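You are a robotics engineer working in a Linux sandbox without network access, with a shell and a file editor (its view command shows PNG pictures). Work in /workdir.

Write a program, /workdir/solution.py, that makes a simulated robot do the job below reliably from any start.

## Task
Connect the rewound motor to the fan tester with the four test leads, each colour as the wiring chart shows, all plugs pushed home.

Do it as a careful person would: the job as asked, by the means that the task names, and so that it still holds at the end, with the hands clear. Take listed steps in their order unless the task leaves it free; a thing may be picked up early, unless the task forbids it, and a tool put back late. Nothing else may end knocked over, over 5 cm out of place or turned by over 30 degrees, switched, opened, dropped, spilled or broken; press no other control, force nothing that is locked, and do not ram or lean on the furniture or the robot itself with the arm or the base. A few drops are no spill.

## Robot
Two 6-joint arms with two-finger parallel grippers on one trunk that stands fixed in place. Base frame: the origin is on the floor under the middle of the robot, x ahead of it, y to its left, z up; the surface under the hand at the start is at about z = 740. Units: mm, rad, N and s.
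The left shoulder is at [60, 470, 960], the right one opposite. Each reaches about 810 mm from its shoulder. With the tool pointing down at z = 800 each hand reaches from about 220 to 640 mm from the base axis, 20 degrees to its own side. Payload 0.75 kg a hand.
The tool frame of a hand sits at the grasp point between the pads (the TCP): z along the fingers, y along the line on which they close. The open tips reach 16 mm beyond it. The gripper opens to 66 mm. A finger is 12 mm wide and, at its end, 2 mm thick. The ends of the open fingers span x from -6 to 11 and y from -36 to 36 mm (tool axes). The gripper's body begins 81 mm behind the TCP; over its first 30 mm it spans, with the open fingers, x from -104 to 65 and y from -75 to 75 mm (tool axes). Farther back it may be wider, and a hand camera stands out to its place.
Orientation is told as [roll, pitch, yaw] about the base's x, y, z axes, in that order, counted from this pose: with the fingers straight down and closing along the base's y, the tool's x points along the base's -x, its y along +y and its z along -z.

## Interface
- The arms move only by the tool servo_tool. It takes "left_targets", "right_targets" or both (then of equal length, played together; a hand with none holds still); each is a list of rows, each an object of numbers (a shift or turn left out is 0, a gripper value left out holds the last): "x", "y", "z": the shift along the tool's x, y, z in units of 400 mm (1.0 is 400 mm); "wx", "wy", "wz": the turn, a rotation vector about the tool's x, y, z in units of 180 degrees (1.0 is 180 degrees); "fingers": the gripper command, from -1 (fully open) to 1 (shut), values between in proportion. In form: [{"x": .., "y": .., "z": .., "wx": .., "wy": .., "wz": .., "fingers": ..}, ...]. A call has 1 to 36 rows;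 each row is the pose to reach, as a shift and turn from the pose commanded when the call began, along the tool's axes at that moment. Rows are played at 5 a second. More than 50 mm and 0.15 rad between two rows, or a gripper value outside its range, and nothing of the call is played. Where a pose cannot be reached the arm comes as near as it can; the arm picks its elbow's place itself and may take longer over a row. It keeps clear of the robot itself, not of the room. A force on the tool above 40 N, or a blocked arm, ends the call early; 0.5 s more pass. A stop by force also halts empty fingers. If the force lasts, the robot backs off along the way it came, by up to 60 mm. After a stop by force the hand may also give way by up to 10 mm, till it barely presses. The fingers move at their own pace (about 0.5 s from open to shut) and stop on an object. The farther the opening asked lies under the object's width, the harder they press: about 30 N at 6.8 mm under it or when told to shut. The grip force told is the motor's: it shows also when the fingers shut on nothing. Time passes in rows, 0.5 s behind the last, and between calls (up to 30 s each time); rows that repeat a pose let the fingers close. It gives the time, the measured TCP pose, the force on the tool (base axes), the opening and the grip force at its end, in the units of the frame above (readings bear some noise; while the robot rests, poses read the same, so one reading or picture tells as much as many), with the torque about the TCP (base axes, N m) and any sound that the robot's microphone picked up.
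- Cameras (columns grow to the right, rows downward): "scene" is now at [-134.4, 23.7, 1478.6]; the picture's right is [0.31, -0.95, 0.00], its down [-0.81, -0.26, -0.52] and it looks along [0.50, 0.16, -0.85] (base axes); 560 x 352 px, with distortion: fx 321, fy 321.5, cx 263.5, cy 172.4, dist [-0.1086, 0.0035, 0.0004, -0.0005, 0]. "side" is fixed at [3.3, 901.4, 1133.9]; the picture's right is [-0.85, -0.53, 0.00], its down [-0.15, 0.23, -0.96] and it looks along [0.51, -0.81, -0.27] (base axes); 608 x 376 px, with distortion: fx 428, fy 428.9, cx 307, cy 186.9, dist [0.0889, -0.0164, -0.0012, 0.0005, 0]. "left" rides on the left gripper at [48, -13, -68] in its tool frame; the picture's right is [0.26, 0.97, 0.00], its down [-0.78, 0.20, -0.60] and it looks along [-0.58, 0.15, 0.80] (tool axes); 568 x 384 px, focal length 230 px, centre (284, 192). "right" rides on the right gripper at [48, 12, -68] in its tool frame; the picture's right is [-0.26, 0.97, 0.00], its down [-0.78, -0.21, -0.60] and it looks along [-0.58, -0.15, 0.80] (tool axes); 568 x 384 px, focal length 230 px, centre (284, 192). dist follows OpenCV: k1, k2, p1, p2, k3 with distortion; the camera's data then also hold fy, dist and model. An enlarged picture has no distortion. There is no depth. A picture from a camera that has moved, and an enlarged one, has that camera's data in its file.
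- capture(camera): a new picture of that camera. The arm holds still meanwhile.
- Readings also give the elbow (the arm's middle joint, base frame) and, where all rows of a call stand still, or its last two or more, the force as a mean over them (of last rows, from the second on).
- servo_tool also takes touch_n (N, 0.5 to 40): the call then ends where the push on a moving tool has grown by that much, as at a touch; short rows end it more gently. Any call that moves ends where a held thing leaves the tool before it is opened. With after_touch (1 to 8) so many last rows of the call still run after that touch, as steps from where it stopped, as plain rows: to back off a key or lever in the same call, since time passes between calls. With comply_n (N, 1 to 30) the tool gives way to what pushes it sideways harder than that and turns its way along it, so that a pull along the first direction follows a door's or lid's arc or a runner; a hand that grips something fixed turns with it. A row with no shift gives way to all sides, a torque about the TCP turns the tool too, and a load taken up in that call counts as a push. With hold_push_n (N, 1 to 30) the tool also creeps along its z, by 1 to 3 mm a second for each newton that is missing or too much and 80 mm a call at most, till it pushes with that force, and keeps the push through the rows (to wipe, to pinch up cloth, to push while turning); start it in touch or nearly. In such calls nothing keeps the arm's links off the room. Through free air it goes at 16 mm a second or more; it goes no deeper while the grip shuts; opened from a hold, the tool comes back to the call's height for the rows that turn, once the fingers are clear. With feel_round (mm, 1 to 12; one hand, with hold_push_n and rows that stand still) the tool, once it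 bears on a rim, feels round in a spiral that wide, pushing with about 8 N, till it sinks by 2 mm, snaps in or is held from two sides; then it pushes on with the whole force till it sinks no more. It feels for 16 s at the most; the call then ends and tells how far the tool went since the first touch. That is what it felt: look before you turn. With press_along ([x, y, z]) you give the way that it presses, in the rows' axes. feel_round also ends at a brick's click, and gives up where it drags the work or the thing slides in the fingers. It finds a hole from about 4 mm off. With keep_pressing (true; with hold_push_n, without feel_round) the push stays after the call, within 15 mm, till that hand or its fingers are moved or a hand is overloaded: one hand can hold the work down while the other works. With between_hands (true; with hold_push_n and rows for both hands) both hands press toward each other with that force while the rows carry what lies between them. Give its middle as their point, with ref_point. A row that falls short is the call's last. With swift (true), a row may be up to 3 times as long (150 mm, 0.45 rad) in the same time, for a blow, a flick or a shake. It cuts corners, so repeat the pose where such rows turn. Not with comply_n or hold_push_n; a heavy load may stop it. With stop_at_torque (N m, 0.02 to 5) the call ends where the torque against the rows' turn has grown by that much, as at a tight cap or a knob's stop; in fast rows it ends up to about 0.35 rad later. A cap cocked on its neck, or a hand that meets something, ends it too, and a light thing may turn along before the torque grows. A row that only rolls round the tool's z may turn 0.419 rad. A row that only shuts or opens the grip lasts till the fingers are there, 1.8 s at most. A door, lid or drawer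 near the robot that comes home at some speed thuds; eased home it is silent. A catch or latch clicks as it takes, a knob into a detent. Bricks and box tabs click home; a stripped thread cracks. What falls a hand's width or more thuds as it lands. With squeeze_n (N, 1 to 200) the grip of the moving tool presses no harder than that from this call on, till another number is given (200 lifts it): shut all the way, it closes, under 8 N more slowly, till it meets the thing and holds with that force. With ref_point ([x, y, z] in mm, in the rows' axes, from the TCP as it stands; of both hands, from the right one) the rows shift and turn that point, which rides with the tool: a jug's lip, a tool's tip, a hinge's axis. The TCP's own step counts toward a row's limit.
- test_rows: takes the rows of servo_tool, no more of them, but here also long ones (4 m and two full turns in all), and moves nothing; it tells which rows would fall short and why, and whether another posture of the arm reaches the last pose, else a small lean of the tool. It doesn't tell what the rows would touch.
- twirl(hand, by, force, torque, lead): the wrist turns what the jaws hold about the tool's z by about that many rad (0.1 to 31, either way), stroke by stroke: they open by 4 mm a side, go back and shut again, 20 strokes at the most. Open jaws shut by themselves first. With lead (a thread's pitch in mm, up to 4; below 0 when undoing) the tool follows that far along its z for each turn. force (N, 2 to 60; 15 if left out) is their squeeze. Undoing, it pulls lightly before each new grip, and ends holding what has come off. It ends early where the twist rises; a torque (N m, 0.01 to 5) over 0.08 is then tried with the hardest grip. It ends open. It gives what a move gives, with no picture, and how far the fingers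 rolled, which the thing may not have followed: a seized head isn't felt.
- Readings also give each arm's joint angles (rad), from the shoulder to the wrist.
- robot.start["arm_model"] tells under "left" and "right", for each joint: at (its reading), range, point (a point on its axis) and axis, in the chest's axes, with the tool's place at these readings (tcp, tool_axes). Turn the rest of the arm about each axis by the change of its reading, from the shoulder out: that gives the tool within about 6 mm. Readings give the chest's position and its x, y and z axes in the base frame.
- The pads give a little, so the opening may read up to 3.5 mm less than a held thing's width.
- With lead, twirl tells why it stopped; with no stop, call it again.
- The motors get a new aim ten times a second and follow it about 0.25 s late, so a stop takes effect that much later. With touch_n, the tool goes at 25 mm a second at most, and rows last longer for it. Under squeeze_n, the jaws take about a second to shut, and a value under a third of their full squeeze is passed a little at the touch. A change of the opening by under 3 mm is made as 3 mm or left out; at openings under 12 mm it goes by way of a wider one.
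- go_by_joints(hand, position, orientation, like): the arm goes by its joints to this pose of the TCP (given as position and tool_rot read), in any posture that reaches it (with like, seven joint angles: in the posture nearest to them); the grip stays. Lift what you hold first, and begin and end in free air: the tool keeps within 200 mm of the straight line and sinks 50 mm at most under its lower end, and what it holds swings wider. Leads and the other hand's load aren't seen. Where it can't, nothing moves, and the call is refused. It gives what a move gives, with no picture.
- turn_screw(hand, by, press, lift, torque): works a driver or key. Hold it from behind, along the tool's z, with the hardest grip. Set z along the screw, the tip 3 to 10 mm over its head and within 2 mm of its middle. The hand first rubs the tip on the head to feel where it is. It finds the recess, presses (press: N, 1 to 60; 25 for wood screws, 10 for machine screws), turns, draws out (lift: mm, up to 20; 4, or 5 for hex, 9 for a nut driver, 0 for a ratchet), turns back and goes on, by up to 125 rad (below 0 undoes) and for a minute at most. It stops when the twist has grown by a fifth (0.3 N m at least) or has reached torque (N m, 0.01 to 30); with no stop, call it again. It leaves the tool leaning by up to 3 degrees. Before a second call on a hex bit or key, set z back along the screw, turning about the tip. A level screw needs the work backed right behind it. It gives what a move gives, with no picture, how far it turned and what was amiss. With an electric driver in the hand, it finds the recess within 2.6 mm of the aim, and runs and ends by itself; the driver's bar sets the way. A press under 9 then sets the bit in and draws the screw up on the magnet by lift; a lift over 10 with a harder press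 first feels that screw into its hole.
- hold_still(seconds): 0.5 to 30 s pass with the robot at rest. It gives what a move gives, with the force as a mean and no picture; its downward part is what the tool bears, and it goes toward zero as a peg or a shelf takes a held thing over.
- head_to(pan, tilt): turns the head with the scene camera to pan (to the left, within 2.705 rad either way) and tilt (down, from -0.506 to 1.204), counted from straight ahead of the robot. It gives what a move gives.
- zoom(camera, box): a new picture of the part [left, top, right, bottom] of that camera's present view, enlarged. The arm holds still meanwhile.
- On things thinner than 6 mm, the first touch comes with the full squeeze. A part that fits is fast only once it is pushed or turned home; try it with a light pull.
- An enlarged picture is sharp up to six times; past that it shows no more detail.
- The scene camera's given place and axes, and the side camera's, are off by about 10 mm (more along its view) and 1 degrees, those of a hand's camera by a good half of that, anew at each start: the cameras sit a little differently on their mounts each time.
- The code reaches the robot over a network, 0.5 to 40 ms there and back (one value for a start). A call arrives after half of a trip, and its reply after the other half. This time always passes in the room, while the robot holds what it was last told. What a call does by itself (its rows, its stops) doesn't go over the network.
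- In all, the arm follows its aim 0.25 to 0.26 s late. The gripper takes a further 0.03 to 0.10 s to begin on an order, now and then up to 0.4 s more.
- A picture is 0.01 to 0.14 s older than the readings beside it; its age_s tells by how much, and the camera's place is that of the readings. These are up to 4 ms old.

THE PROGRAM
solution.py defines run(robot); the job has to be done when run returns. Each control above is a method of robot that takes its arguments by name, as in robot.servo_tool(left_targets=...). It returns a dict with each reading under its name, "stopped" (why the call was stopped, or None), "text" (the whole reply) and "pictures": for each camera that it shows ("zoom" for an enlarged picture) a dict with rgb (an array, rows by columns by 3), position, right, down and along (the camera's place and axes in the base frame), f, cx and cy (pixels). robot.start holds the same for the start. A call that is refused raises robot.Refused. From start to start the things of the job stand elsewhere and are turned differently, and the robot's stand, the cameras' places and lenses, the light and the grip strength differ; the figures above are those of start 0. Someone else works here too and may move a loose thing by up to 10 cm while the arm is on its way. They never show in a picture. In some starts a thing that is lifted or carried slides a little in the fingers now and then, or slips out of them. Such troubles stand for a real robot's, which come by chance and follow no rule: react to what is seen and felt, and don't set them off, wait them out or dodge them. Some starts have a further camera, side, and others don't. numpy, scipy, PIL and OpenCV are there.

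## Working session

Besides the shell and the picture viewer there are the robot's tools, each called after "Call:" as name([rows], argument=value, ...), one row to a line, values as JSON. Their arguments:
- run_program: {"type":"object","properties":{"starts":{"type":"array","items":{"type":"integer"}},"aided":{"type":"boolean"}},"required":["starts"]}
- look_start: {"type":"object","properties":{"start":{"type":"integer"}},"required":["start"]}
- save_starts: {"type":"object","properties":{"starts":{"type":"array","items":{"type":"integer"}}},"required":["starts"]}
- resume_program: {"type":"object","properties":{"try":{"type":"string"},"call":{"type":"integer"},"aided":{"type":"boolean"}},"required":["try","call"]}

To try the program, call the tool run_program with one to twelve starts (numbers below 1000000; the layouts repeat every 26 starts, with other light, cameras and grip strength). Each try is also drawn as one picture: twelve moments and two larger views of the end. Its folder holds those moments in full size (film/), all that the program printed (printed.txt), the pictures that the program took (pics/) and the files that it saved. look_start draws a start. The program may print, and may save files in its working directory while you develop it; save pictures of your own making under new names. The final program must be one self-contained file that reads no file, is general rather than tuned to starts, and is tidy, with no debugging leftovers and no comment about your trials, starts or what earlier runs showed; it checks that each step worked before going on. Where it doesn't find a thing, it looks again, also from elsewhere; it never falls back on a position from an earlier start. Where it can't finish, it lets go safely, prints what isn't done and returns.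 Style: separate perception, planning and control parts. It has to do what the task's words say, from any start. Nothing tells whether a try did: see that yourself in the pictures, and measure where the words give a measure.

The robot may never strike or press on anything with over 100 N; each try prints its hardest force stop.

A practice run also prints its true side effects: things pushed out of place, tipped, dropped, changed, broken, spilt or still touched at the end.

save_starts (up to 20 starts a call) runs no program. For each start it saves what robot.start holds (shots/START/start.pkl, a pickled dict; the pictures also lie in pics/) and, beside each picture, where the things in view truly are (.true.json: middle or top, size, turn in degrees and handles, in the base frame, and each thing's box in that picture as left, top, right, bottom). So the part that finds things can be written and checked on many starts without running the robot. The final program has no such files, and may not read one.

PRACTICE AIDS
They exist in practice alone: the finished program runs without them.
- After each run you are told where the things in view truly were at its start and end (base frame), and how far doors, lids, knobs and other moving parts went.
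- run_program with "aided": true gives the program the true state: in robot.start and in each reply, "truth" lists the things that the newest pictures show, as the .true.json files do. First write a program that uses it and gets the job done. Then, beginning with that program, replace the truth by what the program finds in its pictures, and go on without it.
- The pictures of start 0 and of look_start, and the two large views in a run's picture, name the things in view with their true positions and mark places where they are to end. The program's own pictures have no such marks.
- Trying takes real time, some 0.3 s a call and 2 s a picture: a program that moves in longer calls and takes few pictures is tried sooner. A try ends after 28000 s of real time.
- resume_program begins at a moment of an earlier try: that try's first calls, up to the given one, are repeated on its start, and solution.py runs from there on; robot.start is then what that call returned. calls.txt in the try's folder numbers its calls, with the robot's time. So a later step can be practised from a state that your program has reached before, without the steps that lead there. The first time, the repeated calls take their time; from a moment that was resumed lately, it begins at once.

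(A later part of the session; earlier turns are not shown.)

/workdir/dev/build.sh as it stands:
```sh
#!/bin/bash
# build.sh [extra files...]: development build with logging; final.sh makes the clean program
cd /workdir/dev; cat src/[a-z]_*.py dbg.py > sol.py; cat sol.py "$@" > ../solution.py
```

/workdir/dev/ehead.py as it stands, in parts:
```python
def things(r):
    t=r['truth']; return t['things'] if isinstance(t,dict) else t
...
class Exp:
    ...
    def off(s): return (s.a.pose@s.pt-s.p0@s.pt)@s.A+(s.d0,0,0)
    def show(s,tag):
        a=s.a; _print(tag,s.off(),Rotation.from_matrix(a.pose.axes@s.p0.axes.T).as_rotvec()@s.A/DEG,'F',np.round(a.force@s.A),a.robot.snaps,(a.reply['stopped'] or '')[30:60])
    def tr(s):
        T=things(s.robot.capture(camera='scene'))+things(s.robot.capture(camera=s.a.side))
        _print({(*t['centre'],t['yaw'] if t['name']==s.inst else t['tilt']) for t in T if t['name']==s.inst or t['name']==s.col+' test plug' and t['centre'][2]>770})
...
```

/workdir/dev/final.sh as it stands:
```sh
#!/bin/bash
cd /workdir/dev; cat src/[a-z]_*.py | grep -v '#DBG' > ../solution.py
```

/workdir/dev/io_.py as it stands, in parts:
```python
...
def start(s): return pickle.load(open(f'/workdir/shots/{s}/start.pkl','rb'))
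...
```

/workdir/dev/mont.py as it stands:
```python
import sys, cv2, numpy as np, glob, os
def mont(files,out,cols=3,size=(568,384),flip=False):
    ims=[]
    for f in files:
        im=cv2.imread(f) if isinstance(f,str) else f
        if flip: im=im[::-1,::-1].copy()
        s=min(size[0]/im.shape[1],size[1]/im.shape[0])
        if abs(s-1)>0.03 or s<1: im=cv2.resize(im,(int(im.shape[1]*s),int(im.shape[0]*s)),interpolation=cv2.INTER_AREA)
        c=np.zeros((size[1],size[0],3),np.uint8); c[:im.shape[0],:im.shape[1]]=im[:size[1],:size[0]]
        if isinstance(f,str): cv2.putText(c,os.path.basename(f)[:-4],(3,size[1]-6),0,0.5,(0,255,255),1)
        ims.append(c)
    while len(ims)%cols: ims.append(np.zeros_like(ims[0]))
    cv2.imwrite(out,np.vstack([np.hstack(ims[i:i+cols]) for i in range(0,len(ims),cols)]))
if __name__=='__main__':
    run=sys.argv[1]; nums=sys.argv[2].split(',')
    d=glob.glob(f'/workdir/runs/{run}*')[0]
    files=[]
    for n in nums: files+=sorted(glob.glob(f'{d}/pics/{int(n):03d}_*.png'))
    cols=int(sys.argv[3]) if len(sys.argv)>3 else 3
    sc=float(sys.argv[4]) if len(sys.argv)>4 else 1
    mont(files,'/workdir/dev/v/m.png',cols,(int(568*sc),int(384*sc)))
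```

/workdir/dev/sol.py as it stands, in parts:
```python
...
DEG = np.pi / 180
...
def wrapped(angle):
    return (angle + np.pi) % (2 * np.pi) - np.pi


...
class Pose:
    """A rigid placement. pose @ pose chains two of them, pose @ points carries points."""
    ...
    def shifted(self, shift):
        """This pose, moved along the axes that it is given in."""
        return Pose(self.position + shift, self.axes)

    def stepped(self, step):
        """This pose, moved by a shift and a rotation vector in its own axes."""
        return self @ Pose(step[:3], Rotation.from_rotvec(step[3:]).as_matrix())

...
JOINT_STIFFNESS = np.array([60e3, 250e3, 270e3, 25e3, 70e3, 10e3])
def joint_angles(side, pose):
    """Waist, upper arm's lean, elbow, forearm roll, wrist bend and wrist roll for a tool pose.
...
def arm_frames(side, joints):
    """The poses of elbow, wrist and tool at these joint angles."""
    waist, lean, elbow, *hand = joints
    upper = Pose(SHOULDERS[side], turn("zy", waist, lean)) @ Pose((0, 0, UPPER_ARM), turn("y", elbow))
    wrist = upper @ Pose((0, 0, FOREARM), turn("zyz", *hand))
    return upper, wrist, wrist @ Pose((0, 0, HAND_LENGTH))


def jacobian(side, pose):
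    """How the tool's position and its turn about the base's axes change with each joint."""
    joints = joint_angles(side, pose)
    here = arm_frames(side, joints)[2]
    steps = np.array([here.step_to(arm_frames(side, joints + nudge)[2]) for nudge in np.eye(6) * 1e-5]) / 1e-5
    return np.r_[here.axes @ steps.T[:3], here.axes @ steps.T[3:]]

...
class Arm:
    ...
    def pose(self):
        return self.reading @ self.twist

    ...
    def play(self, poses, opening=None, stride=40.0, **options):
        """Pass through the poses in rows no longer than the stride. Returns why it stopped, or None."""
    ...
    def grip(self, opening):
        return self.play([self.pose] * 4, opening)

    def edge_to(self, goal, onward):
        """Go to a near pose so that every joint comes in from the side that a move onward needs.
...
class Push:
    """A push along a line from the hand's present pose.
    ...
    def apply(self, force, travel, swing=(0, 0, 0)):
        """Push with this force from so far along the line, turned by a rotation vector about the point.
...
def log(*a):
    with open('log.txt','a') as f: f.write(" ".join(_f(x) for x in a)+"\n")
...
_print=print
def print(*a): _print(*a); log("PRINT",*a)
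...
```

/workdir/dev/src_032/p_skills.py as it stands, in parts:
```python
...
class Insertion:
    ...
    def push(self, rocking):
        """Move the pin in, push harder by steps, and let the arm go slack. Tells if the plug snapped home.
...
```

```bash
cd /workdir/runs; for d in 025* 026* 027* 028* 029*; do echo == $d; head -c 2200 $d/printed.txt; done
```

```text
== 025_start0
{(608.0, 296.0, 805.0, -82.0), (493.0, 347.0, 789.0, 90), (538.0, -18.0, 788.0, 90)}
pos2 [-4.4  1.  -0.6] [0.1 0.  0.1] F [-6.  4.  1.] 0 
pos4 [-3.1  0.3 -0.1] [-0.   0.  -0.1] F [-6.  4.  2.] 0 
pos6 [-0.6  0.4  0.4] [0.1 0.  0. ] F [-5.  3.  2.] 0 
pos8 [1.3 0.4 0. ] [0.1 0.  0. ] F [-6.  3.  3.] 0 
1.5 [1.5 0.7 0.4] [0.3 0.  0. ] F [-6.  3.  1.] 0 
3.0 [1.6 0.6 0.3] [ 0.4  0.1 -0. ] F [-7.  1.  0.] 0 
4.5 [1.7 0.5 0.3] [ 0.4  0.1 -0. ] F [-10.   4.   0.] 0 
6.0 [1.8 0.5 0.1] [ 0.5  0.  -0.1] F [-10.   3.   2.] 0 
7.5 [ 2.2  0.5 -0.1] [ 0.6 -0.2 -0.1] F [-8. -1. -2.] 0 
9.0 [ 3.8  0.4 -0.6] [ 0.8 -0.3 -0.9] F [-9.  1. -3.] 0 
10.5 [ 5.6  0.1 -0.7] [ 0.8 -0.2 -1.2] F [-13.   1.  -2.] 0 
12.0 [ 8.5  0.1 -0.7] [ 0.7 -0.3 -1.2] F [-11.   0.  -2.] 0 
13.5 [10.1  0.2 -0.9] [ 0.8 -0.1 -1.3] F [-21.   5.  -1.] 0 
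15.0 [15.7  3.8 -0.4] [ 0.8 -0.4 -0.9] F [-12.   2.  -6.] 0 
16.5 [22.6  8.2 -0.1] [ 1.4 -0.7 -1.3] F [-14.   2.  -4.] 0 
{(615.0, 301.0, 805.0, -86.0), (614.0, 301.0, 805.0, -86.0), (538.0, -18.0, 788.0, 90), (520.0, 362.0, 788.0, 89)}
== 026_start0
pos2 [-4.7  0.3 -1.7] [0.1 0.1 0.1] F [-5.  2.  2.] 0 
pos4 [-3.1  0.8 -1. ] [-0.   0.1  0.1] F [-6.  4.  2.] 0 
pos6 [-0.1  0.5 -1.4] [-0.   0.1  0. ] F [-6.  3.  2.] 0 
pos8 [ 1.3  0.4 -0.6] [-0.   0.1  0. ] F [-5.  3.  2.] 0 
pos10 [ 2.8  0.1 -0.8] [-0.   0.1  0. ] F [-7.  4.  2.] 0 
1.5 [ 3.2  0.3 -0.8] [0.4 0.1 0. ] F [-7.  3.  2.] 0 
3 [ 3.8  0.4 -1. ] [ 0.4  0.1 -0. ] F [-5.  1.  0.] 0 
12 [11.1 -0.3 -1.2] [ 0.8  0.1 -0.9] F [-25.   7.   4.] 0 
{(608.0, 296.0, 805.0, -82.0), (510.0, 351.0, 788.0, 90), (538.0, -18.0, 788.0, 90)}
0 [11.8  0.2 -1.1] [0.4 0.  0. ] F [-1. -1.  5.] 0 
{(608.0, 296.0, 805.0, -82.0), (510.0, 351.0, 788.0, 90), (538.0, -18.0, 788.0, 90)}
16 [18.8  4.4 -0.7] [ 1.1 -0.9 -1.2] F [-15.   1.  -3.] 0 
{(611.0, 298.0, 805.0, -84.0), (517.0, 357.0, 788.0, 90), (538.0, -18.0, 788.0, 90), (611.0, 299.0, 805.0, -84.0), (517.0, 358.0, 788.0, 90)}
0 [20.4  5.8 -0.4] [ 1.5  0.  -0.4] F [-10.   7.   6.] 0 
{(518.0, 358.0, 788.0, 89), (612.0, 299.0, 805.0, -84.0), (538.0, -18.0, 788.0, 90)}
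== 027_start0
3 [ 4.2  0.2 -0.7] [ 0.5  0.  -0.1] F [-8.  2.  2.] 0 
6 [ 4.7  0.3 -1. ] [ 0.6 -0.1 -0.4] F [-8.  0.  1.] 0 
9 [ 6.4  0.  -0.7] [ 0.9 -0.3 -1. ] F [-11.   1.   0.] 0 
11 [ 7.8  0.1 -0.8] [ 0.8 -0.4 -1.2] F [-14.   2.  -1.] 0 
(0, 0, 1.5) [ 9.3 -0.1 -0.9] [ 0.7 -0.3 -0.1] F [-19.   4.  -0.] 0 
(0, 0, 3) [ 9.8  0.4 -1.1] [ 0.8 -0.2  1.6] F [-19.   3.   3.] 0 
(0, 0, 1) [12.2  0.8 -1. ] [ 1.1 -0.4  0.5] F [-17.   1.   6.] 0 
(0, 2, 1) [12.2  1.  -1.6] [ 1.5  2.  -0.2] F [-22.   6.   1.] 0 
(0, -2, 1) [16.4  2.6 -0.8] [ 1.  -2.3  0.7] F [-17.   1.  11.] 0 
(0, 0, 1) [15.9  2.2 -0.8] [ 1.2 -0.3 -0.2] F [-20.   5.   3.] 0 
(5, 0, 1) [16.5  2.6 -0.4] [ 5.5 -0.1  0.1] F [-20.   5.   3.] 0 
(-5, 0, 1) [16.9  2.3 -2.3] [-2.8 -0.  -0.4] F [-14.   1.   8.] 0 
(5, 0, 1) [17.3  2.6 -0.9] [ 5.3 -0.6  0.4] F [-13.   3.  -4.] 0 
(-5, 0, 1) [17.2  2.4 -2.4] [-2.8 -0.6 -0.4] F [-13.  -1.   4.] 0 
(5, 0, 1) [17.7  2.8 -0.7] [ 5.2 -0.7  0.3] F [-14.   3.  -5.] 0 
(-5, 0, 1) [17.7  2.5 -2. ] [-2.3 -0.7 -0.2] F [-14.  -1.   5.] 0 
(0, 0, 1) [19.2  4.3 -0.8] [ 0.7 -1.2  0.4] F [-11.   4.  -8.] 0 
{(517.0, 356.0, 788.0, 91), (611.0, 298.0, 805.0, -84.0), (538.0, -18.0, 788.0, 90)}
== 028_start0
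in [ 2.8  0.1 -0.8] [-0.   0.1  0. ] F [-7.  4.  2.] 0 
   row [-45.5  20.7   3.7] [-0.2 -4.  -0.6]
   row [-9.3 -0.5  4.1] [0. 0. 0.]
   row [-9.3 -0.5  4.1] [0. 0. 0.]
20 [15.   3.2 -0.7] [ 0.7 -0.1 -0.2] F [-6.  4.  1.] 0 
{(513.0, 355.0, 788.0, 90), (610.0, 297.0, 805.0, -83.0), (538.0, -18.0, 788.0, 90)}
   row [-52.5  32.5  -1.4] [-0.4 -6.1 -0.8]
   row [-0. -0.  0.] [ 0. -0.  0.]
   row [-0. -0.  0.] [ 0. -0.  0.]
30 [26.3 11.4  0.1] [ 1.3 -1.  -1. ] F [ 6.  4. -4.] 0 
{(523.0, 365.0, 788.0, 90), (616.0, 302.0, 805.0, -87.0), (538.0, -18.0, 788.0, 90)}
== 029_start1
0.0
0.0
0.0
0.0
```

```bash
cd /workdir/dev; cat > curves.py <<'E'
import sys,re,glob
for d in sorted(sum((glob.glob(f'/workdir/runs/{a}*') for a in sys.argv[1:]),[])):
    print('==',d.split('/')[-1]); row=[]; lat=[]
    for l in open(d+'/log.txt'):
        n=[float(x) for x in re.findall(r'-?\d+\.?\d*',l)]
        if l.startswith('  press'): row.append('%4.1f'%n[1]); lat.append(n[2:4])
        if l.startswith('PUSH'):
            w=l.split(); k=min(len(lat)-1,3)
            print(w[1][0],w[2],w[3][0],'SNAP' if w[5]=='1' else 'no  ','L%3.0f'%float(w[9]),'(%4.1f %4.1f)'%tuple(lat[k]),' '.join(row)); row=[]; lat=[]
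E
python3 curves.py 033
```

```text
== 033_start0
m 3 l SNAP L330 (-1.2 -0.4)  9.6 10.1 11.6 13.5
m 2 l SNAP L284 (-1.4 -0.5)  5.9  6.8  7.5  8.1  8.4  8.6  9.2  9.4 10.8 12.9
t 1 l SNAP L279 (-0.3 -0.5)  8.7 10.0 10.9 12.5 14.3
t 3 l SNAP L370 (-1.1 -0.3)  9.0  9.8 10.5 10.9 11.9 13.4 15.2
m 0 l no   L194 (-0.9 -0.9)  6.2  7.1  8.5  8.9  9.5 10.0 16.5 23.7
== 033_start1
m 2 l SNAP L405 (-0.4 -0.7)  8.2  8.7  9.4 11.1 12.7
t 1 r SNAP L454 (-0.2 -0.6)  8.0  8.5  9.3  9.8 10.7 11.7 14.3
t 3 r SNAP L368 (-0.6 -0.3)  8.8  9.3  9.8 10.1 11.2 13.9
m 0 l SNAP L315 (-0.4 -0.6)  8.7  9.5 10.0 11.5 14.0
t 0 l no   L435 (-0.3 -0.6)  5.3  5.8  5.8  5.9  6.0  6.0  8.4 16.6
t 0 l no   L425 (-1.0 -2.6) 16.3 16.3 16.4 16.2 16.5
t 0 l SNAP L421 (-0.6 -2.3) 15.4 15.4 15.4 16.3 16.5
m 1 l SNAP L357 (-0.2 -0.8)  7.2  8.0  8.5  8.8  9.0 10.2 11.4 13.6
t 2 r SNAP L437 (-0.7 -0.6)  6.3  8.1  9.1 10.0 10.9 11.1 11.4 11.8 15.6
m 3 l SNAP L448 (-1.3  0.1)  8.0  8.5  9.3 12.2
== 033_start2
m 2 l SNAP L252 (-0.3  0.5)  8.0  8.4  8.9  9.4  9.7 10.3 10.7 13.7
t 1 r SNAP L459 (-0.4  0.4)  7.6  8.3  8.7  9.8 10.2 11.3 14.1
t 0 l SNAP L444 ( 0.9 -0.9)  9.1 10.2 11.4 14.6
m 1 l SNAP L205 ( 0.4 -0.1)  9.0 10.0 10.7 11.6 12.6 15.0
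m 0 l SNAP L161 ( 0.1  0.1)  9.2 10.4 13.2
t 3 r SNAP L368 (-0.5  1.0)  8.4  9.6 11.1 12.2 14.3
m 3 l SNAP L295 ( 0.6 -0.2) 10.2 10.9 11.9 13.1 15.5
t 2 r SNAP L412 (-0.6  0.6)  8.4  8.7  9.5  9.9 10.3 12.5 14.6
== 033_start3
m 1 l SNAP L336 ( 0.4 -0.6)  8.4  8.6  8.9  9.5 10.1 11.0 11.4 13.5 19.4
t 1 r SNAP L501 ( 0.5  0.0)  8.1  8.7  9.2 11.8 13.3
m 2 l SNAP L365 ( 0.6  0.2)  7.2  8.0  8.3  8.5  9.2  9.7 12.4 12.9
t 3 r SNAP L409 ( 0.5 -0.0)  6.9  7.1  8.0  8.5 10.0 12.9
m 0 l SNAP L279 (-0.1 -0.2)  8.3  9.1  9.9 10.7 11.0 12.5 14.8
m 3 l SNAP L411 ( 0.5  0.1)  7.7  8.4  9.3 10.1 10.9 13.3
t 2 r SNAP L454 ( 0.1 -0.2)  7.0  7.3  9.0  9.5 10.5 11.2 12.1 14.9
== 033_start4
m 2 l SNAP L289 ( 0.4  0.6)  7.7  8.4  8.8  9.6 12.5
t 1 l SNAP L368 ( 0.2  1.5)  8.9 10.2 11.3 12.6 14.8
m 0 l no   L213 ( 0.8 -0.5)  7.7  9.3 10.2 11.1 11.6 12.9 15.7 19.7
t 3 l SNAP L458 ( 0.5  1.0)  9.4 10.4 11.5 12.8 15.1
m 1 l no   L375 ( 0.8 -0.6)  8.6  9.4 10.1 10.6 11.0 12.2 17.3
t 0 l SNAP L315 ( 0.1  0.5)  9.8 11.3 11.7 13.4 15.0
m 3 l SNAP L460 ( 0.2  1.5)  8.2  9.1  9.6 11.2 13.9
== 033_start5
t 1 r SNAP L382 ( 0.4 -0.3)  9.4 10.5 11.0 13.0 15.4
m 2 l SNAP L331 (-0.7  0.0)  8.6  9.0  9.6 10.1 11.0 13.5
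t 3 r no   L293 ( 0.3 -0.3)  6.2  6.7  6.9  9.5 10.4 11.1 12.2 13.1 22.9
t 3 r no   L231 ( 0.7  0.3) 10.6 10.7 10.7 10.8 11.5 11.8 13.4 14.9 20.4
t 3 r SNAP L224 ( 0.2 -1.3) 16.1 16.1 16.1 16.2 17.0
m 0 l no   L243 (-0.9 -0.4)  8.1  8.6  8.9  9.1  9.9 10.3 14.8 25.2
t 0 r SNAP L330 ( 0.1 -0.4)  7.2  9.1  9.9 11.0 12.7 14.1 16.4
m 3 l no   L519 (-1.3  0.3)  7.2  8.3  8.9  9.4 10.1 10.6 15.8 22.6
m 3 l no   L524 (-1.4 -0.1) 11.8 11.9 11.9 12.0 12.2 12.3 17.8
m 3 l no   L527 (-1.7 -0.3) 12.6 12.6 12.5 12.8 13.2 14.0 17.4
m 3 l no   L533 (-0.4 -0.4) 14.0 14.1 14.1 14.0 14.1 14.1 16.2
m 3 l no   L536 (-1.1  0.3) 13.3 13.4 13.5 13.5 14.9 15.1 21.2
m 3 l no   L537 (-1.5 -0.6) 14.9 14.9 14.8 15.1 15.2 15.4 18.1
m 3 r SNAP L344 ( 0.7 -0.1) 12.1 12.1 12.1 12.1 12.2 13.9
m 1 l no   L443 (-0.9  0.0)  8.3  9.4 10.2 10.6 10.8 11.4 26.5
m 1 l SNAP L399 (-0.1 -0.7) 13.6 13.7 13.7 13.7 14.4 14.8 27.0
t 2 r SNAP L237 ( 0.4 -0.4)  8.2  9.7 10.3 11.6 13.4 15.3
```

```bash
cd /workdir/dev; cat > e10.py <<'E'
def tr2(e):
    T=things(e.robot.capture(camera=e.a.side))+things(e.robot.capture(camera='scene'))
    _print('   T',{(t['name'][:3],*t['centre'],t['yaw'],t.get('tilt')) for t in T if t['name']==e.inst or t['name']==e.col+' test plug' and t['centre'][2]>770 and t['centre'][1]>200})
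def run(robot):
    e=Exp(robot,'left','red',8,'rewound motor',-6.2); a=e.a; tr2(e)
    p=Push(a,e.n,a.pose@e.pt)
    for d in (-1,1.5,3.5,5.5,7): p.apply(0.6*max(d,0),6.2+d)
    e.show('in'); tr2(e)
    for f in (5,8,10): p.apply(f,p.travel); e.show(f)
    tr2(e)
    p.apply(0,p.travel); e.show('slack'); tr2(e)
    a.grip(20); e.show('open'); tr2(e)
    a.play([a.pose]*6,0.0,squeeze_n=11); e.show('soft'); _print(a.opening,a.reply['left_grip_force']); tr2(e)
    p=Push(a,e.n,a.pose@e.pt)
    for f in np.arange(5,20,1.5):
        p.apply(f,p.travel); e.show(f)
        if a.robot.snaps or e.off()[0]>20: break
    tr2(e)
E
./build.sh ehead.py e10.py
```

```text
(no output)
```

Call:
resume_program(try="024_start0", call=268, aided=true)

```text
start 0: the program ran to its end; ended at 336 s after 34 calls; force stops 1, the hardest at 40 N; side effects: tl red lead a is still touched; picture: runs/034_start0/film.png
truly, at the start (base frame, mm): yellow test lead middle [472.0, 235.0, 743.0]; yellow test plug middle [443.0, 498.0, 746.0], turned -48.0 degrees; yellow test plug middle [505.0, -28.0, 746.0], turned -42.0 degrees; black test lead middle [337.0, 149.0, 743.0]; black test plug middle [362.0, 409.0, 746.0], turned -102.0 degrees; black test plug middle [313.0, -109.0, 746.0], turned -33.0 degrees; red test lead middle [381.0, 112.0, 743.0]; red test plug middle [415.0, 383.0, 746.0], turned -129.0 degrees; red test plug middle [351.0, -158.0, 746.0], turned -26.0 degrees; blue test lead middle [478.0, 146.0, 743.0]; blue test plug middle [476.0, 406.0, 746.0], turned 172.0 degrees; blue test plug middle [471.0, -114.0, 746.0], turned 7.0 degrees; rewound motor middle [608.0, 296.0, 805.0], turned -82.0 degrees; cabin fan rotor middle [387.0, -324.0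, 754.0], turned -50.0 degrees; fan tester middle [626.0, 34.0, 815.0], turned -104.0 degrees
truly, at the end (base frame, mm): yellow test lead middle [455.0, 185.0, 764.0]; yellow test plug middle [534.0, 226.0, 788.0], turned 92.0 degrees; yellow test plug middle [548.0, 27.0, 788.0], turned -101.0 degrees; black test lead middle [337.0, 149.0, 743.0]; black test plug middle [362.0, 409.0, 746.0], turned -100.0 degrees; black test plug middle [313.0, -109.0, 746.0], turned -34.0 degrees; red test lead middle [425.0, 173.0, 759.0]; red test plug middle [520.0, 362.0, 789.0], turned 111.0 degrees; red test plug middle [538.0, -18.0, 788.0], turned -103.0 degrees; blue test lead middle [474.0, 146.0, 743.0]; blue test plug middle [475.0, 406.0, 746.0], turned -100.0 degrees; blue test plug middle [471.0, -114.0, 746.0], turned 12.0 degrees; rewound motor middle [614.0, 301.0, 805.0], turned -86.0 degrees; knurled thumb screw middle [342.0, -472.0, 757.0], turned -90.0 degrees; knurled thumb screw middle [388.0, -472.0, 757.0], turned -90.0 degrees; fan tester middle [629.0, 33.0, 815.0], turned -102.0 degrees
   T {('red', 493.0, 347.0, 789.0, 100.0, 90), ('rew', 608.0, 296.0, 805.0, -82.0, 0)}
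in [ 5.3  0.6 -1. ] [ 0.7  0.3 -0.1] F [-13.   5.   2.] 0 
   T {('red', 504.0, 350.0, 788.0, 103.0, 90), ('rew', 608.0, 296.0, 805.0, -82.0, 0)}
5 [ 5.5  0.5 -0.8] [ 0.8  0.3 -0.1] F [-7. -0. -0.] 0 
8 [ 7.4  0.4 -0.9] [ 0.6 -0.  -0.6] F [-7. -0. -2.] 0 
10 [ 8.2  0.3 -0.8] [ 0.9  0.  -0.9] F [-17.   4.  -2.] 0 
   T {('red', 507.0, 351.0, 788.0, 99.0, 90), ('rew', 608.0, 296.0, 805.0, -82.0, 0)}
slack [ 8.2  0.6 -0.8] [ 0.5  0.  -0.4] F [-4.  2.  1.] 0 
   T {('red', 507.0, 350.0, 788.0, 99.0, 90), ('rew', 608.0, 296.0, 805.0, -82.0, 0)}
open [ 7.3  1.  -1.4] [0.5 0.3 0.2] F [-5.  2.  1.] 0 
   T {('red', 507.0, 350.0, 788.0, 99.0, 90), ('rew', 608.0, 296.0, 805.0, -82.0, 0)}
soft [ 7.5  1.  -1.4] [0.4 0.3 0.2] F [-4.  2.  3.] 0 
12.4 9.4
   T {('red', 507.0, 350.0, 788.0, 99.0, 90), ('rew', 608.0, 296.0, 805.0, -82.0, 0)}
5.0 [ 7.5  1.  -1.5] [0.5 0.3 0.2] F [-10.   2.   3.] 0 
6.5 [ 8.   0.7 -1.5] [ 0.6  0.1 -0.1] F [-13.   1.   3.] 0 
8.0 [ 8.1  0.6 -1.5] [ 0.8  0.3 -0.5] F [-18.   4.   3.] 0 
9.5 [ 9.   0.6 -1.1] [ 0.6  0.  -0.2] F [-16.   2.   3.] 0 
11.0 [ 9.6  0.6 -1.3] [ 0.8 -0.1 -0.6] F [-20.   4.   3.] 0 
12.5 [11.5  0.4 -0.3] [ 1.  -0.1 -1.2] F [-22.   5.   2.] 0 
14.0 [12.8  0.2  0. ] [ 0.9 -0.3 -0.9] F [-21.   4.   1.] 0 
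15.5 [19.1  4.1  0.8] [ 1.  -0.7 -1.2] F [-15.   2.  -4.] 0 
17.0 [29.2  8.9  1.7] [ 1.3 -0.9 -1.1] F [-14.   4.  -7.] 0 
   T {('red', 520.0, 362.0, 789.0, 111.0, 88), ('red', 519.0, 362.0, 789.0, 111.0, 88), ('rew', 614.0, 301.0, 805.0, -86.0, 0)}
```

```bash
cd /workdir/runs; for d in 022* 023* 024* 029* 030*; do echo == $d; grep -h "CHOICE\|PUSH\|snap" $d/log.txt | cut -c1-110 | awk '/CHOICE/{printf "\n%s %s: ",$2,$3} /PUSH/{printf "%s | ",$0} /heard/{printf "SNAP "}'; echo; done
```

```text
== 022_start1
SNAP 
== 023_start1

== 024_start0

yellow motor: SNAP PUSH motor 3 left snap 1 F 6.50 tip [15.8 -1.3 -0.9] | 
yellow tester: PUSH tester 2 left snap 0 F 21.50 tip [19.4 -3.1  1.2] | SNAP PUSH tester 2 left snap 1 F 11.00 tip [16.8 -1.3 -0.5] | 
red tester: PUSH tester 3 right snap 0 F 6.50 tip [ 1.9  3.2 -1.5] | SNAP PUSH tester 3 right snap 1 F 6.50 tip [14.6  1.4 -0.2] | 
red motor: 
red motor: PUSH motor 0 left snap 0 F 14.00 tip [20.2  4.1 -1.1] | PUSH motor 0 left snap 0 F 12.50 tip [20.5  3.5 -1.5] | 
red motor: PUSH motor 0 left snap 0 F 11.00 tip [19.5  2.6 -1.7] | PUSH motor 0 left snap 0 F 11.00 tip [19.4  3.3 -1.5] | PUSH motor 0 left snap 0 F 12.50 tip [21.2  5.1 -0.8] | 
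red motor: PUSH motor 0 left snap 0 F 11.00 tip [20.   3.4 -1.3] | PUSH motor 0 left snap 0 F 11.00 tip [19.7  3.7 -1.2] | PUSH motor 0 left snap 0 F 11.00 tip [20.2  3.7 -1.3] | 
red motor: PUSH motor 0 left snap 0 F 11.00 tip [19.2  3.1 -1.4] | PUSH motor 0 left snap 0 F 9.50 tip [18.3  1.6 -1.3] | PUSH motor 0 left snap 0 F 12.50 tip [21.   4.1 -0.5] | 
red motor: PUSH motor 0 left snap 0 F 11.00 tip [18.1  2.4 -0.8] | PUSH motor 0 left snap 0 F 11.00 tip [20.8  4.4 -1.9] | PUSH motor 0 left snap 0 F 11.00 tip [19.9  2.7 -1.3] | PUSH motor 0 left snap 0 F 11.00 tip [20.3  3.5 -1. ] | 
blue motor: 
black motor: 
== 024_start1

red tester: SNAP PUSH tester 3 right snap 1 F 6.50 tip [14.8  0.1 -1.2] | 
red motor: SNAP PUSH motor 0 left snap 1 F 9.50 tip [16.6 -0.4 -1.6] | 
blue motor: SNAP PUSH motor 2 left snap 1 F 8.00 tip [15.1 -0.4 -1. ] | 
blue tester: SNAP PUSH tester 1 right snap 1 F 14.00 tip [16.3 -0.6 -1.1] | 
yellow motor: SNAP PUSH motor 3 left snap 1 F 8.00 tip [14.5 -1.2 -1. ] | 
yellow tester: PUSH tester 2 left snap 0 F 6.50 tip [ 3.4 -2.5 -1.9] | 
yellow tester: SNAP PUSH tester 2 left snap 1 F 9.50 tip [13.1 -0.5 -0.5] | 
black tester: 
black tester: 
black motor: SNAP PUSH motor 1 left snap 1 F 14.00 tip [15.7 -0.  -1. ] | 
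black tester: 
black tester: 
black tester: 
black tester: 
== 024_start3

black tester: PUSH tester 0 right snap 0 F 6.50 tip [-0.3  5.7 -3.4] | 
red tester: SNAP PUSH tester 3 right snap 1 F 11.00 tip [17.4 -0.7 -1.3] | 
red motor: SNAP PUSH motor 0 left snap 1 F 12.50 tip [20.3  2.4 -0.7] | 
blue tester: SNAP PUSH tester 1 right snap 1 F 8.00 tip [16.5  0.5 -1. ] | 
blue motor: SNAP PUSH motor 2 left snap 1 F 8.00 tip [15.9 -0.4 -0. ] | 
yellow motor: SNAP PUSH motor 3 left snap 1 F 8.00 tip [17.2 -0.6 -1.7] | 
yellow tester: PUSH tester 2 right snap 0 F 6.50 tip [ 1.6  4.9 -1.7] | SNAP PUSH tester 2 right snap 1 F 8.00 tip [13.7  0.7 -0.6] | 
black motor: SNAP PUSH motor 1 left snap 1 F 12.50 tip [16.8 -0.  -1. ] | 
== 029_start1

== 030_start0
```

```bash
cd /workdir/runs; ls 031_start0/pics | head -30; ls 030_start0/pics | tail; ls 032_start0/pics; grep -l . 0*/printed.txt | head -0; cat 032_start0/log.txt | head -40
```

```text
330_left.json
330_left.png
332_left.json
332_left.png
333_right.json
333_right.png
334_left.json
334_left.png
336_scene.json
336_scene.png
337_zoom.json
337_zoom.png
338_zoom.json
338_zoom.png
339_zoom.json
339_zoom.png
341_zoom.json
341_zoom.png
342_zoom.json
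342_zoom.png
343_zoom.json
343_zoom.png
345_zoom.json
345_zoom.png
346_zoom.json
346_zoom.png
347_zoom.json
347_zoom.png
350_zoom.json
350_zoom.png
320_right.json
320_right.png
323_left.json
323_left.png
326_right.json
326_right.png
328_scene.json
328_scene.png
329_left.json
329_left.png
331_left.json
331_left.png
333_left.json
333_left.png
334_right.json
334_right.png
335_left.json
335_left.png
338_zoom.json
338_zoom.png
341_zoom.json
341_zoom.png
345_zoom.json
345_zoom.png
349_zoom.json
349_zoom.png
354_zoom.json
354_zoom.png
356_zoom.json
356_zoom.png
calibrate left 0.93
pinch fit [503.9 337.7 790.6] [18.4  0.5  5.7] 0.93 133
      d001_plug
  at [-0.3  0.5 -0.2][-0.3  0.  -0. ] [ 7.3  2.1 -4.8]
pinch fit [504.  340.3 789.8] [13.1  2.6  6.2] 1.00 184
      d002_plug
  at [0.6 0.4 1.3][ 0.1  0.  -0.4] [-4.6 -0.6  0.6]
pinch fit [504.2 341.8 790.5] [17.6  0.6  6.5] 0.96 170
      d003_plug
  at [ 9.4  8.3 -6.6][-1.4  0.2 -1.8] [ 1.  13.7  0.7]
pinch fit [506.1 340.1 791. ] [7.9 4.2 3.2] 0.98 165
      d004_plug
  at [-14.1  -4.5   7.5][ 0.8 -0.6  1.8] [ 8.3 -2.9 10.6]
   heard: snap call 20
pinched 60.40 1 [11.9 -3.9 11. ]
```

```bash
cd /workdir/dev; ls ../runs/030_start0/pics | tr '\n' ' '; python3 - <<'E'
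import glob
from mont import mont
f=sorted(glob.glob('/workdir/runs/030_start0/pics/*zoom.png'))[-5:]+sorted(glob.glob('/workdir/runs/032_start0/pics/*zoom.png'))[-4:]
mont(f,'v/m.png',3,(568,384))
E
```

```text
301_zoom.json 301_zoom.png 319_left.json 319_left.png 320_right.json 320_right.png 323_left.json 323_left.png 326_right.json 326_right.png 328_scene.json 328_scene.png 329_left.json 329_left.png 
```

View /workdir/dev/v/m.png

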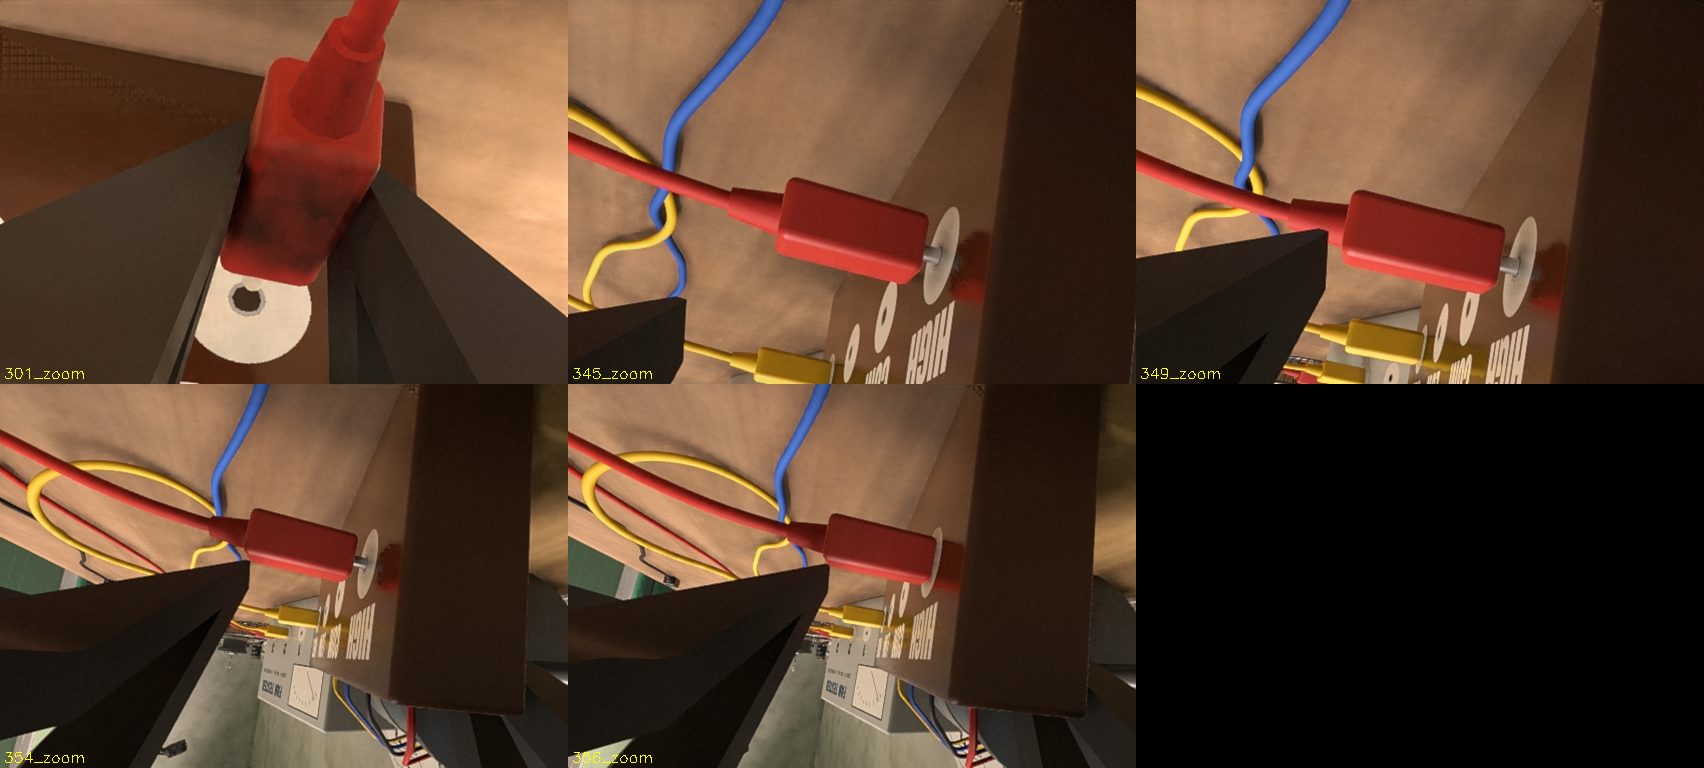

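```bash
cd /workdir/dev; cat >> ehead.py <<'E'
def apply2(push,force,travel,swing=(0,0,0),hold=1):
    """force: vector in base axes"""
    arm,pivot=push.arm,Pose(push.start@push.point)
    place=(pivot.stepped(np.r_[travel*push.direction,swing])@pivot.inverse)@push.start
    wrench=np.r_[force,np.cross(arm.reading.axes@push.point,force)]
    aim=joint_angles(arm.side,place)+jacobian(arm.side,arm.reading).T@wrench/JOINT_STIFFNESS
    turns,push.aim=wrapped(aim-push.aim),aim
    return arm.play([arm_frames(arm.side,joint_angles(arm.side,arm.reading)+turns)[2]@arm.twist]*hold)
E
cat > e11.py <<'E'
def run(robot):
    e=Exp(robot,'left','red',8,'rewound motor',-6.2); a=e.a
    j=joint_angles('left',a.reading); lead=joint_angles('left',a.reading.shifted(4*e.n))-j
    tau=jacobian('left',a.reading).T@np.r_[e.n,np.cross(a.reading.axes@e.pt,e.n)]
    _print('lead mrad',lead*1000,'tau',tau)
    for name,F,S in (('none',(0,0),(0,0)),('y+',(2.5,0),(0,0)),('y-',(-2.5,0),(0,0)),('z+',(0,2.5),(0,0)),('z-',(0,-2.5),(0,0)),('yaw+',(0,0),(0,2)),('yaw-',(0,0),(0,-2)),('pit+',(0,0),(2,0)),('pit-',(0,0),(-2,0)),('none',(0,0),(0,0))):
        pivot=Pose(e.p0@e.pt+6.2*e.n); goal=(pivot.stepped(np.r_[0,0,0,e.A@(0,*S)*DEG])@pivot.inverse)@e.p0
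        want=(goal@e.pt-e.p0@e.pt)@e.A
        for _ in range(4):
            a.edge_to(goal,e.n)
            if np.linalg.norm((e.off()-want)[1:])<0.5: break
        o0=e.off(); p=Push(a,e.n,a.pose@e.pt); out=[]
        for d in (-1,1.5,3.5): p.apply(0.6*max(d,0),-o0[0]+d)
        out.append(e.off()[0])
        for f in (3,4.5,6,7.5):
            apply2(p,e.A@(f,*F),max(p.travel,-o0[0]+4)); out.append(e.off()[0])
            if out[-1]>9: break
        _print(name,o0,np.array(out),e.off()[1:],Rotation.from_matrix(a.pose.axes@e.p0.axes.T).as_rotvec()@e.A/DEG)
        p.apply(0,p.travel)
        for f in np.arange(-4,-24,-2.0):
            p.apply(f,p.travel)
            if e.off()[0]<-1: break
        _print('      out at',f,e.off())
        p.apply(f*0.6,0)
    e.tr()
E
./build.sh ehead.py e11.py
```

```text
(no output)
```

Call:
resume_program(try="024_start0", call=268, aided=true)

```text
start 0: the program ran to its end; ended at 461 s after 164 calls; force stops 0; side effects: tl red lead a is still touched; picture: runs/035_start0/film.png
truly, at the start (base frame, mm): yellow test lead middle [472.0, 235.0, 743.0]; yellow test plug middle [443.0, 498.0, 746.0], turned -48.0 degrees; yellow test plug middle [505.0, -28.0, 746.0], turned -42.0 degrees; black test lead middle [337.0, 149.0, 743.0]; black test plug middle [362.0, 409.0, 746.0], turned -102.0 degrees; black test plug middle [313.0, -109.0, 746.0], turned -33.0 degrees; red test lead middle [381.0, 112.0, 743.0]; red test plug middle [415.0, 383.0, 746.0], turned -129.0 degrees; red test plug middle [351.0, -158.0, 746.0], turned -26.0 degrees; blue test lead middle [478.0, 146.0, 743.0]; blue test plug middle [476.0, 406.0, 746.0], turned 172.0 degrees; blue test plug middle [471.0, -114.0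, 746.0], turned 7.0 degrees; rewound motor middle [608.0, 296.0, 805.0], turned -82.0 degrees; cabin fan rotor middle [387.0, -324.0, 754.0], turned -50.0 degrees; fan tester middle [626.0, 34.0, 815.0], turned -104.0 degrees
truly, at the end (base frame, mm): yellow test lead middle [455.0, 181.0, 763.0]; yellow test plug middle [533.0, 216.0, 788.0], turned 97.0 degrees; yellow test plug middle [548.0, 27.0, 788.0], turned -101.0 degrees; black test lead middle [337.0, 149.0, 743.0]; black test plug middle [362.0, 409.0, 746.0], turned -100.0 degrees; black test plug middle [313.0, -109.0, 746.0], turned -34.0 degrees; red test lead middle [408.0, 163.0, 755.0]; red test plug middle [490.0, 348.0, 782.0], turned 58.0 degrees; red test plug middle [538.0, -18.0, 788.0], turned -103.0 degrees; blue test lead middle [474.0, 146.0, 743.0]; blue test plug middle [475.0, 406.0, 746.0], turned -100.0 degrees; blue test plug middle [471.0, -114.0, 746.0], turned 12.0 degrees; rewound motor middle [608.0, 296.0, 805.0], turned -82.0 degrees; knurled thumb screw middle [342.0, -472.0, 757.0], turned -90.0 degrees; knurled thumb screw middle [388.0, -472.0, 757.0], turned -90.0 degrees; fan tester middle [629.0, 33.0, 815.0], turned -102.0 degrees
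lead mrad [  5.3   7.7 -14.7  -8.1   3.6  13.9] tau [ 180.9 -145.5 -353.7   84.6 -100.    -0. ]
none [-4.9 -0.4 -0.3] [2.  3.1 4.  4.3 4.7] [ 0.3 -0.9] [ 0.3 -0.  -0.9]
      out at -8.0 [-3.7 -8.2 -4.6]
y+ [-7.3 -0.   0.4] [3.6 4.3 4.9 5.1 6.4] [ 0.4 -0.9] [ 0.6  0.  -0.9]
      out at -12.0 [-7.4 -8.4 -6.9]
y- [-5.1  0.7  0.1] [2.8 3.8 4.  4.6 5.4] [ 0.5 -1.5] [ 0.6 -0.  -0.9]
      out at -10.0 [-7.5 -9.5 -5.8]
z+ [-6.3  0.1 -0.7] [2.5 3.5 4.7 4.9 5.3] [ 0.4 -1.6] [ 0.5  0.1 -1.1]
      out at -10.0 [ -7.5 -11.6  -5. ]
z- [-5.6  0.4 -0.3] [1.9 3.4 4.6 5.1 5.8] [ 0.8 -1.8] [ 0.5  0.2 -0.6]
      out at -12.0 [-10.1 -11.8  -8.2]
yaw+ [-5.5 -0.4  0.2] [2.3 3.2 3.7 4.  4.9] [ 0.8 -1.9] [0.3 0.  1.6]
      out at -6.0 [-1.8 -5.1 -3.4]
yaw- [-5.7  1.4 -0.4] [3.3 3.8 4.3 4.7 5.7] [ 0.4 -2.2] [ 0.6  0.1 -2.6]
      out at -12.0 [-14.1  -8.9 -11.3]
pit+ [-5.6 -0.1  0.4] [0.7 0.7 1.8 1.9 4.3] [ 1.4 -2.5] [ 0.5  2.  -0.5]
      out at -6.0 [-7.9 -2.7 -7.9]
pit- [-7.5 -1.  -0.5] [3.9 4.5 5.8 6.2 8.5] [ 0.9 -1.7] [ 0.2 -2.1 -0.6]
      out at -18.0 [ -7.1  -6.9 -11.3]
none [-6.1 -0.4  0.2] [1.6 1.7 1.7 1.9 1.9] [0.4 0.1] [0.4 0.1 0.7]
      out at -4.0 [-1.1 -2.2 -1.8]
{(490.0, 348.0, 782.0, 95), (608.0, 296.0, 805.0, -82.0), (538.0, -18.0, 788.0, 90)}
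```

```bash
cd /workdir/dev; cat > curves.py <<'E'
import sys,re,glob
for d in sorted(sum((glob.glob(f'/workdir/runs/{a}*') for a in sys.argv[1:]),[])):
    print('==',d.split('/')[-1]); row=[]; ent=[]
    for l in open(d+'/log.txt'):
        n=[float(x) for x in re.findall(r'-?\d+\.?\d*',l)]
        if l.startswith('  edge'): ent=[]
        if l.startswith('  enter'): ent.append('%4.1f'%n[1])
        if l.startswith('  press'): row.append('%4.1f'%n[1])
        if l.startswith('PUSH'):
            w=l.split()
            if ent: print(w[1][0],w[2],w[3][0],'SNAP' if w[5]=='1' else 'no  ','L%3.0f'%float(w[9]),' '.join(ent),'|',' '.join(row))
            row=[]; ent=[]
E
python3 curves.py 033_start0 033_start2 033_start4 033_start5
```

```text
== 033_start0
m 3 l SNAP L330 -1.1  3.0  4.7  7.0  8.3 |  9.6 10.1 11.6 13.5
m 2 l SNAP L284 -0.6  1.5  2.7  4.1  5.7 |  5.9  6.8  7.5  8.1  8.4  8.6  9.2  9.4 10.8 12.9
t 1 l SNAP L279 -0.5  3.0  3.8  6.8  8.2 |  8.7 10.0 10.9 12.5 14.3
t 3 l SNAP L370 -1.3  3.1  4.4  7.3  8.1 |  9.0  9.8 10.5 10.9 11.9 13.4 15.2
m 0 l no   L194 -0.2  2.9  4.5  5.8  6.1 |  6.2  7.1  8.5  8.9  9.5 10.0 16.5 23.7
== 033_start2
m 2 l SNAP L252 -0.9  2.6  4.0  5.1  7.6 |  8.0  8.4  8.9  9.4  9.7 10.3 10.7 13.7
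t 1 r SNAP L459 -2.8  2.0  2.9  4.5  7.2 |  7.6  8.3  8.7  9.8 10.2 11.3 14.1
t 0 l SNAP L444 -0.9  1.9  3.3  6.2  8.4 |  9.1 10.2 11.4 14.6
m 1 l SNAP L205 -0.4  3.1  4.6  7.1  8.6 |  9.0 10.0 10.7 11.6 12.6 15.0
m 0 l SNAP L161 -1.0  2.0  4.4  6.7  8.3 |  9.2 10.4 13.2
t 3 r SNAP L368 -1.4  1.2  4.2  6.0  7.9 |  8.4  9.6 11.1 12.2 14.3
m 3 l SNAP L295 -0.6  3.2  4.8  6.5  9.1 | 10.2 10.9 11.9 13.1 15.5
t 2 r SNAP L412 -1.6  2.0  3.5  5.4  8.0 |  8.4  8.7  9.5  9.9 10.3 12.5 14.6
== 033_start4
m 2 l SNAP L289 -1.1  2.5  3.7  6.8  7.6 |  7.7  8.4  8.8  9.6 12.5
t 1 l SNAP L368 -0.1  2.2  4.4  5.4  7.9 |  8.9 10.2 11.3 12.6 14.8
m 0 l no   L213 -1.3  3.3  5.2  6.2  7.4 |  7.7  9.3 10.2 11.1 11.6 12.9 15.7 19.7
t 3 l SNAP L458 -0.4  3.4  4.1  7.2  8.5 |  9.4 10.4 11.5 12.8 15.1
m 1 l no   L375 -0.8  2.9  4.5  5.7  6.5 |  8.6  9.4 10.1 10.6 11.0 12.2 17.3
t 0 l SNAP L315 -0.5  3.2  5.0  6.7  8.6 |  9.8 11.3 11.7 13.4 15.0
m 3 l SNAP L460 -1.2  2.2  3.5  5.2  7.8 |  8.2  9.1  9.6 11.2 13.9
== 033_start5
t 1 r SNAP L382 -1.0  2.0  3.8  6.7  8.1 |  9.4 10.5 11.0 13.0 15.4
m 2 l SNAP L331 -0.0  2.7  4.2  5.7  8.0 |  8.6  9.0  9.6 10.1 11.0 13.5
t 3 r no   L293 -1.6  2.6  3.1  5.2  6.0 |  6.2  6.7  6.9  9.5 10.4 11.1 12.2 13.1 22.9
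m 0 l no   L243 -0.6  2.1  4.1  5.4  6.8 |  8.1  8.6  8.9  9.1  9.9 10.3 14.8 25.2
t 0 r SNAP L330 -1.1  2.1  3.7  6.0  6.8 |  7.2  9.1  9.9 11.0 12.7 14.1 16.4
m 3 l no   L519 -1.0  2.2  3.6  5.2  6.1 |  7.2  8.3  8.9  9.4 10.1 10.6 15.8 22.6
m 1 l no   L443 -0.6  3.3  4.6  5.9  7.1 |  8.3  9.4 10.2 10.6 10.8 11.4 26.5
t 2 r SNAP L237 -1.5  2.8  4.1  5.7  7.7 |  8.2  9.7 10.3 11.6 13.4 15.3
```

```bash
cd /workdir/dev; cat > e12.py <<'E'
def tr2(e):
    T=things(e.robot.capture(camera=e.a.side))
    _print('   T',{(t['name'][:3],*t['centre'],t['yaw'] if t['name']==e.inst else t.get('tilt')) for t in T if t['name']==e.inst or t['name']==e.col+' test plug' and t['centre'][2]>770 and t['centre'][1]>200})
def run(robot):
    e=Exp(robot,'left','red',8,'rewound motor',-6.2); a=e.a
    p=Push(a,e.n,a.pose@e.pt)
    for d in (-1,1.5,3.5,5.5,7): p.apply(0.6*max(d,0),6.2+d)
    e.show('in')
    k=0
    for f,n in ((6,4),(8,6),(9.5,6),(11,6)):
        for _ in range(n):
            k+=1; p.apply(f,p.travel,e.n*12*DEG*(-1)**k); e.show(f)
            if a.robot.snaps or e.off()[0]>22: break
        tr2(e)
        if a.robot.snaps or e.off()[0]>22: break
E
./build.sh ehead.py e12.py
```

```text
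(no output)
```

Call:
resume_program(try="024_start0", call=268, aided=true)

```text
start 0: the program ran to its end; ended at 331 s after 14 calls; force stops 0; side effects: tl red lead a is still touched; picture: runs/036_start0/film.png
truly, at the start (base frame, mm): yellow test lead middle [472.0, 235.0, 743.0]; yellow test plug middle [443.0, 498.0, 746.0], turned -48.0 degrees; yellow test plug middle [505.0, -28.0, 746.0], turned -42.0 degrees; black test lead middle [337.0, 149.0, 743.0]; black test plug middle [362.0, 409.0, 746.0], turned -102.0 degrees; black test plug middle [313.0, -109.0, 746.0], turned -33.0 degrees; red test lead middle [381.0, 112.0, 743.0]; red test plug middle [415.0, 383.0, 746.0], turned -129.0 degrees; red test plug middle [351.0, -158.0, 746.0], turned -26.0 degrees; blue test lead middle [478.0, 146.0, 743.0]; blue test plug middle [476.0, 406.0, 746.0], turned 172.0 degrees; blue test plug middle [471.0, -114.0, 746.0], turned 7.0 degrees; rewound motor middle [608.0, 296.0, 805.0], turned -82.0 degrees; cabin fan rotor middle [387.0, -324.0, 754.0], turned -50.0 degrees; fan tester middle [626.0, 34.0, 815.0], turned -104.0 degrees
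truly, at the end (base frame, mm): yellow test lead middle [455.0, 183.0, 764.0]; yellow test plug middle [533.0, 222.0, 788.0], turned 94.0 degrees; yellow test plug middle [548.0, 27.0, 788.0], turned -101.0 degrees; black test lead middle [337.0, 149.0, 743.0]; black test plug middle [362.0, 409.0, 746.0], turned -100.0 degrees; black test plug middle [313.0, -109.0, 746.0], turned -34.0 degrees; red test lead middle [423.0, 170.0, 758.0]; red test plug middle [519.0, 359.0, 788.0], turned -85.0 degrees; red test plug middle [538.0, -18.0, 788.0], turned -103.0 degrees; blue test lead middle [474.0, 146.0, 743.0]; blue test plug middle [475.0, 406.0, 746.0], turned -100.0 degrees; blue test plug middle [471.0, -114.0, 746.0], turned 12.0 degrees; rewound motor middle [612.0, 300.0, 805.0], turned -84.0 degrees; knurled thumb screw middle [342.0, -472.0, 757.0], turned -90.0 degrees; knurled thumb screw middle [388.0, -472.0, 757.0], turned -90.0 degrees; cabin fan rotor middle [387.0, -324.0, 754.0], turned -50.0 degrees
in [ 5.1  0.6 -1.1] [ 0.6  0.4 -0.5] F [-13.   5.   1.] 0 
6 [ 8.1 -0.3 -2.4] [-10.9   0.1  -1. ] F [-3. -1.  3.] 0 
6 [10.4  0.6  0.2] [11.5 -0.1  0.6] F [-11.   4.  -1.] 0 
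6 [10.7 -0.3 -2.9] [-10.1   0.5  -0.7] F [-10.  -1.   6.] 0 
6 [12.8  0.6  0.2] [11.8 -1.2  0.4] F [-10.   2.  -5.] 0 
   T {('red', 510.0, 351.0, 787.0, 92), ('rew', 608.0, 296.0, 805.0, -82.0)}
8 [12.1 -0.2 -2.5] [-9.4 -0.2 -0.7] F [-8. -3.  1.] 0 
8 [20.5  6.   4.2] [13.  -2.8 -0. ] F [ -9.   4. -10.] 0 
8 [21.   6.9 -1. ] [-8.8 -1.3 -0.2] F [-10.  -1.   2.] 1 
   T {('rew', 612.0, 300.0, 805.0, -84.0), ('red', 519.0, 359.0, 788.0, 90)}
```

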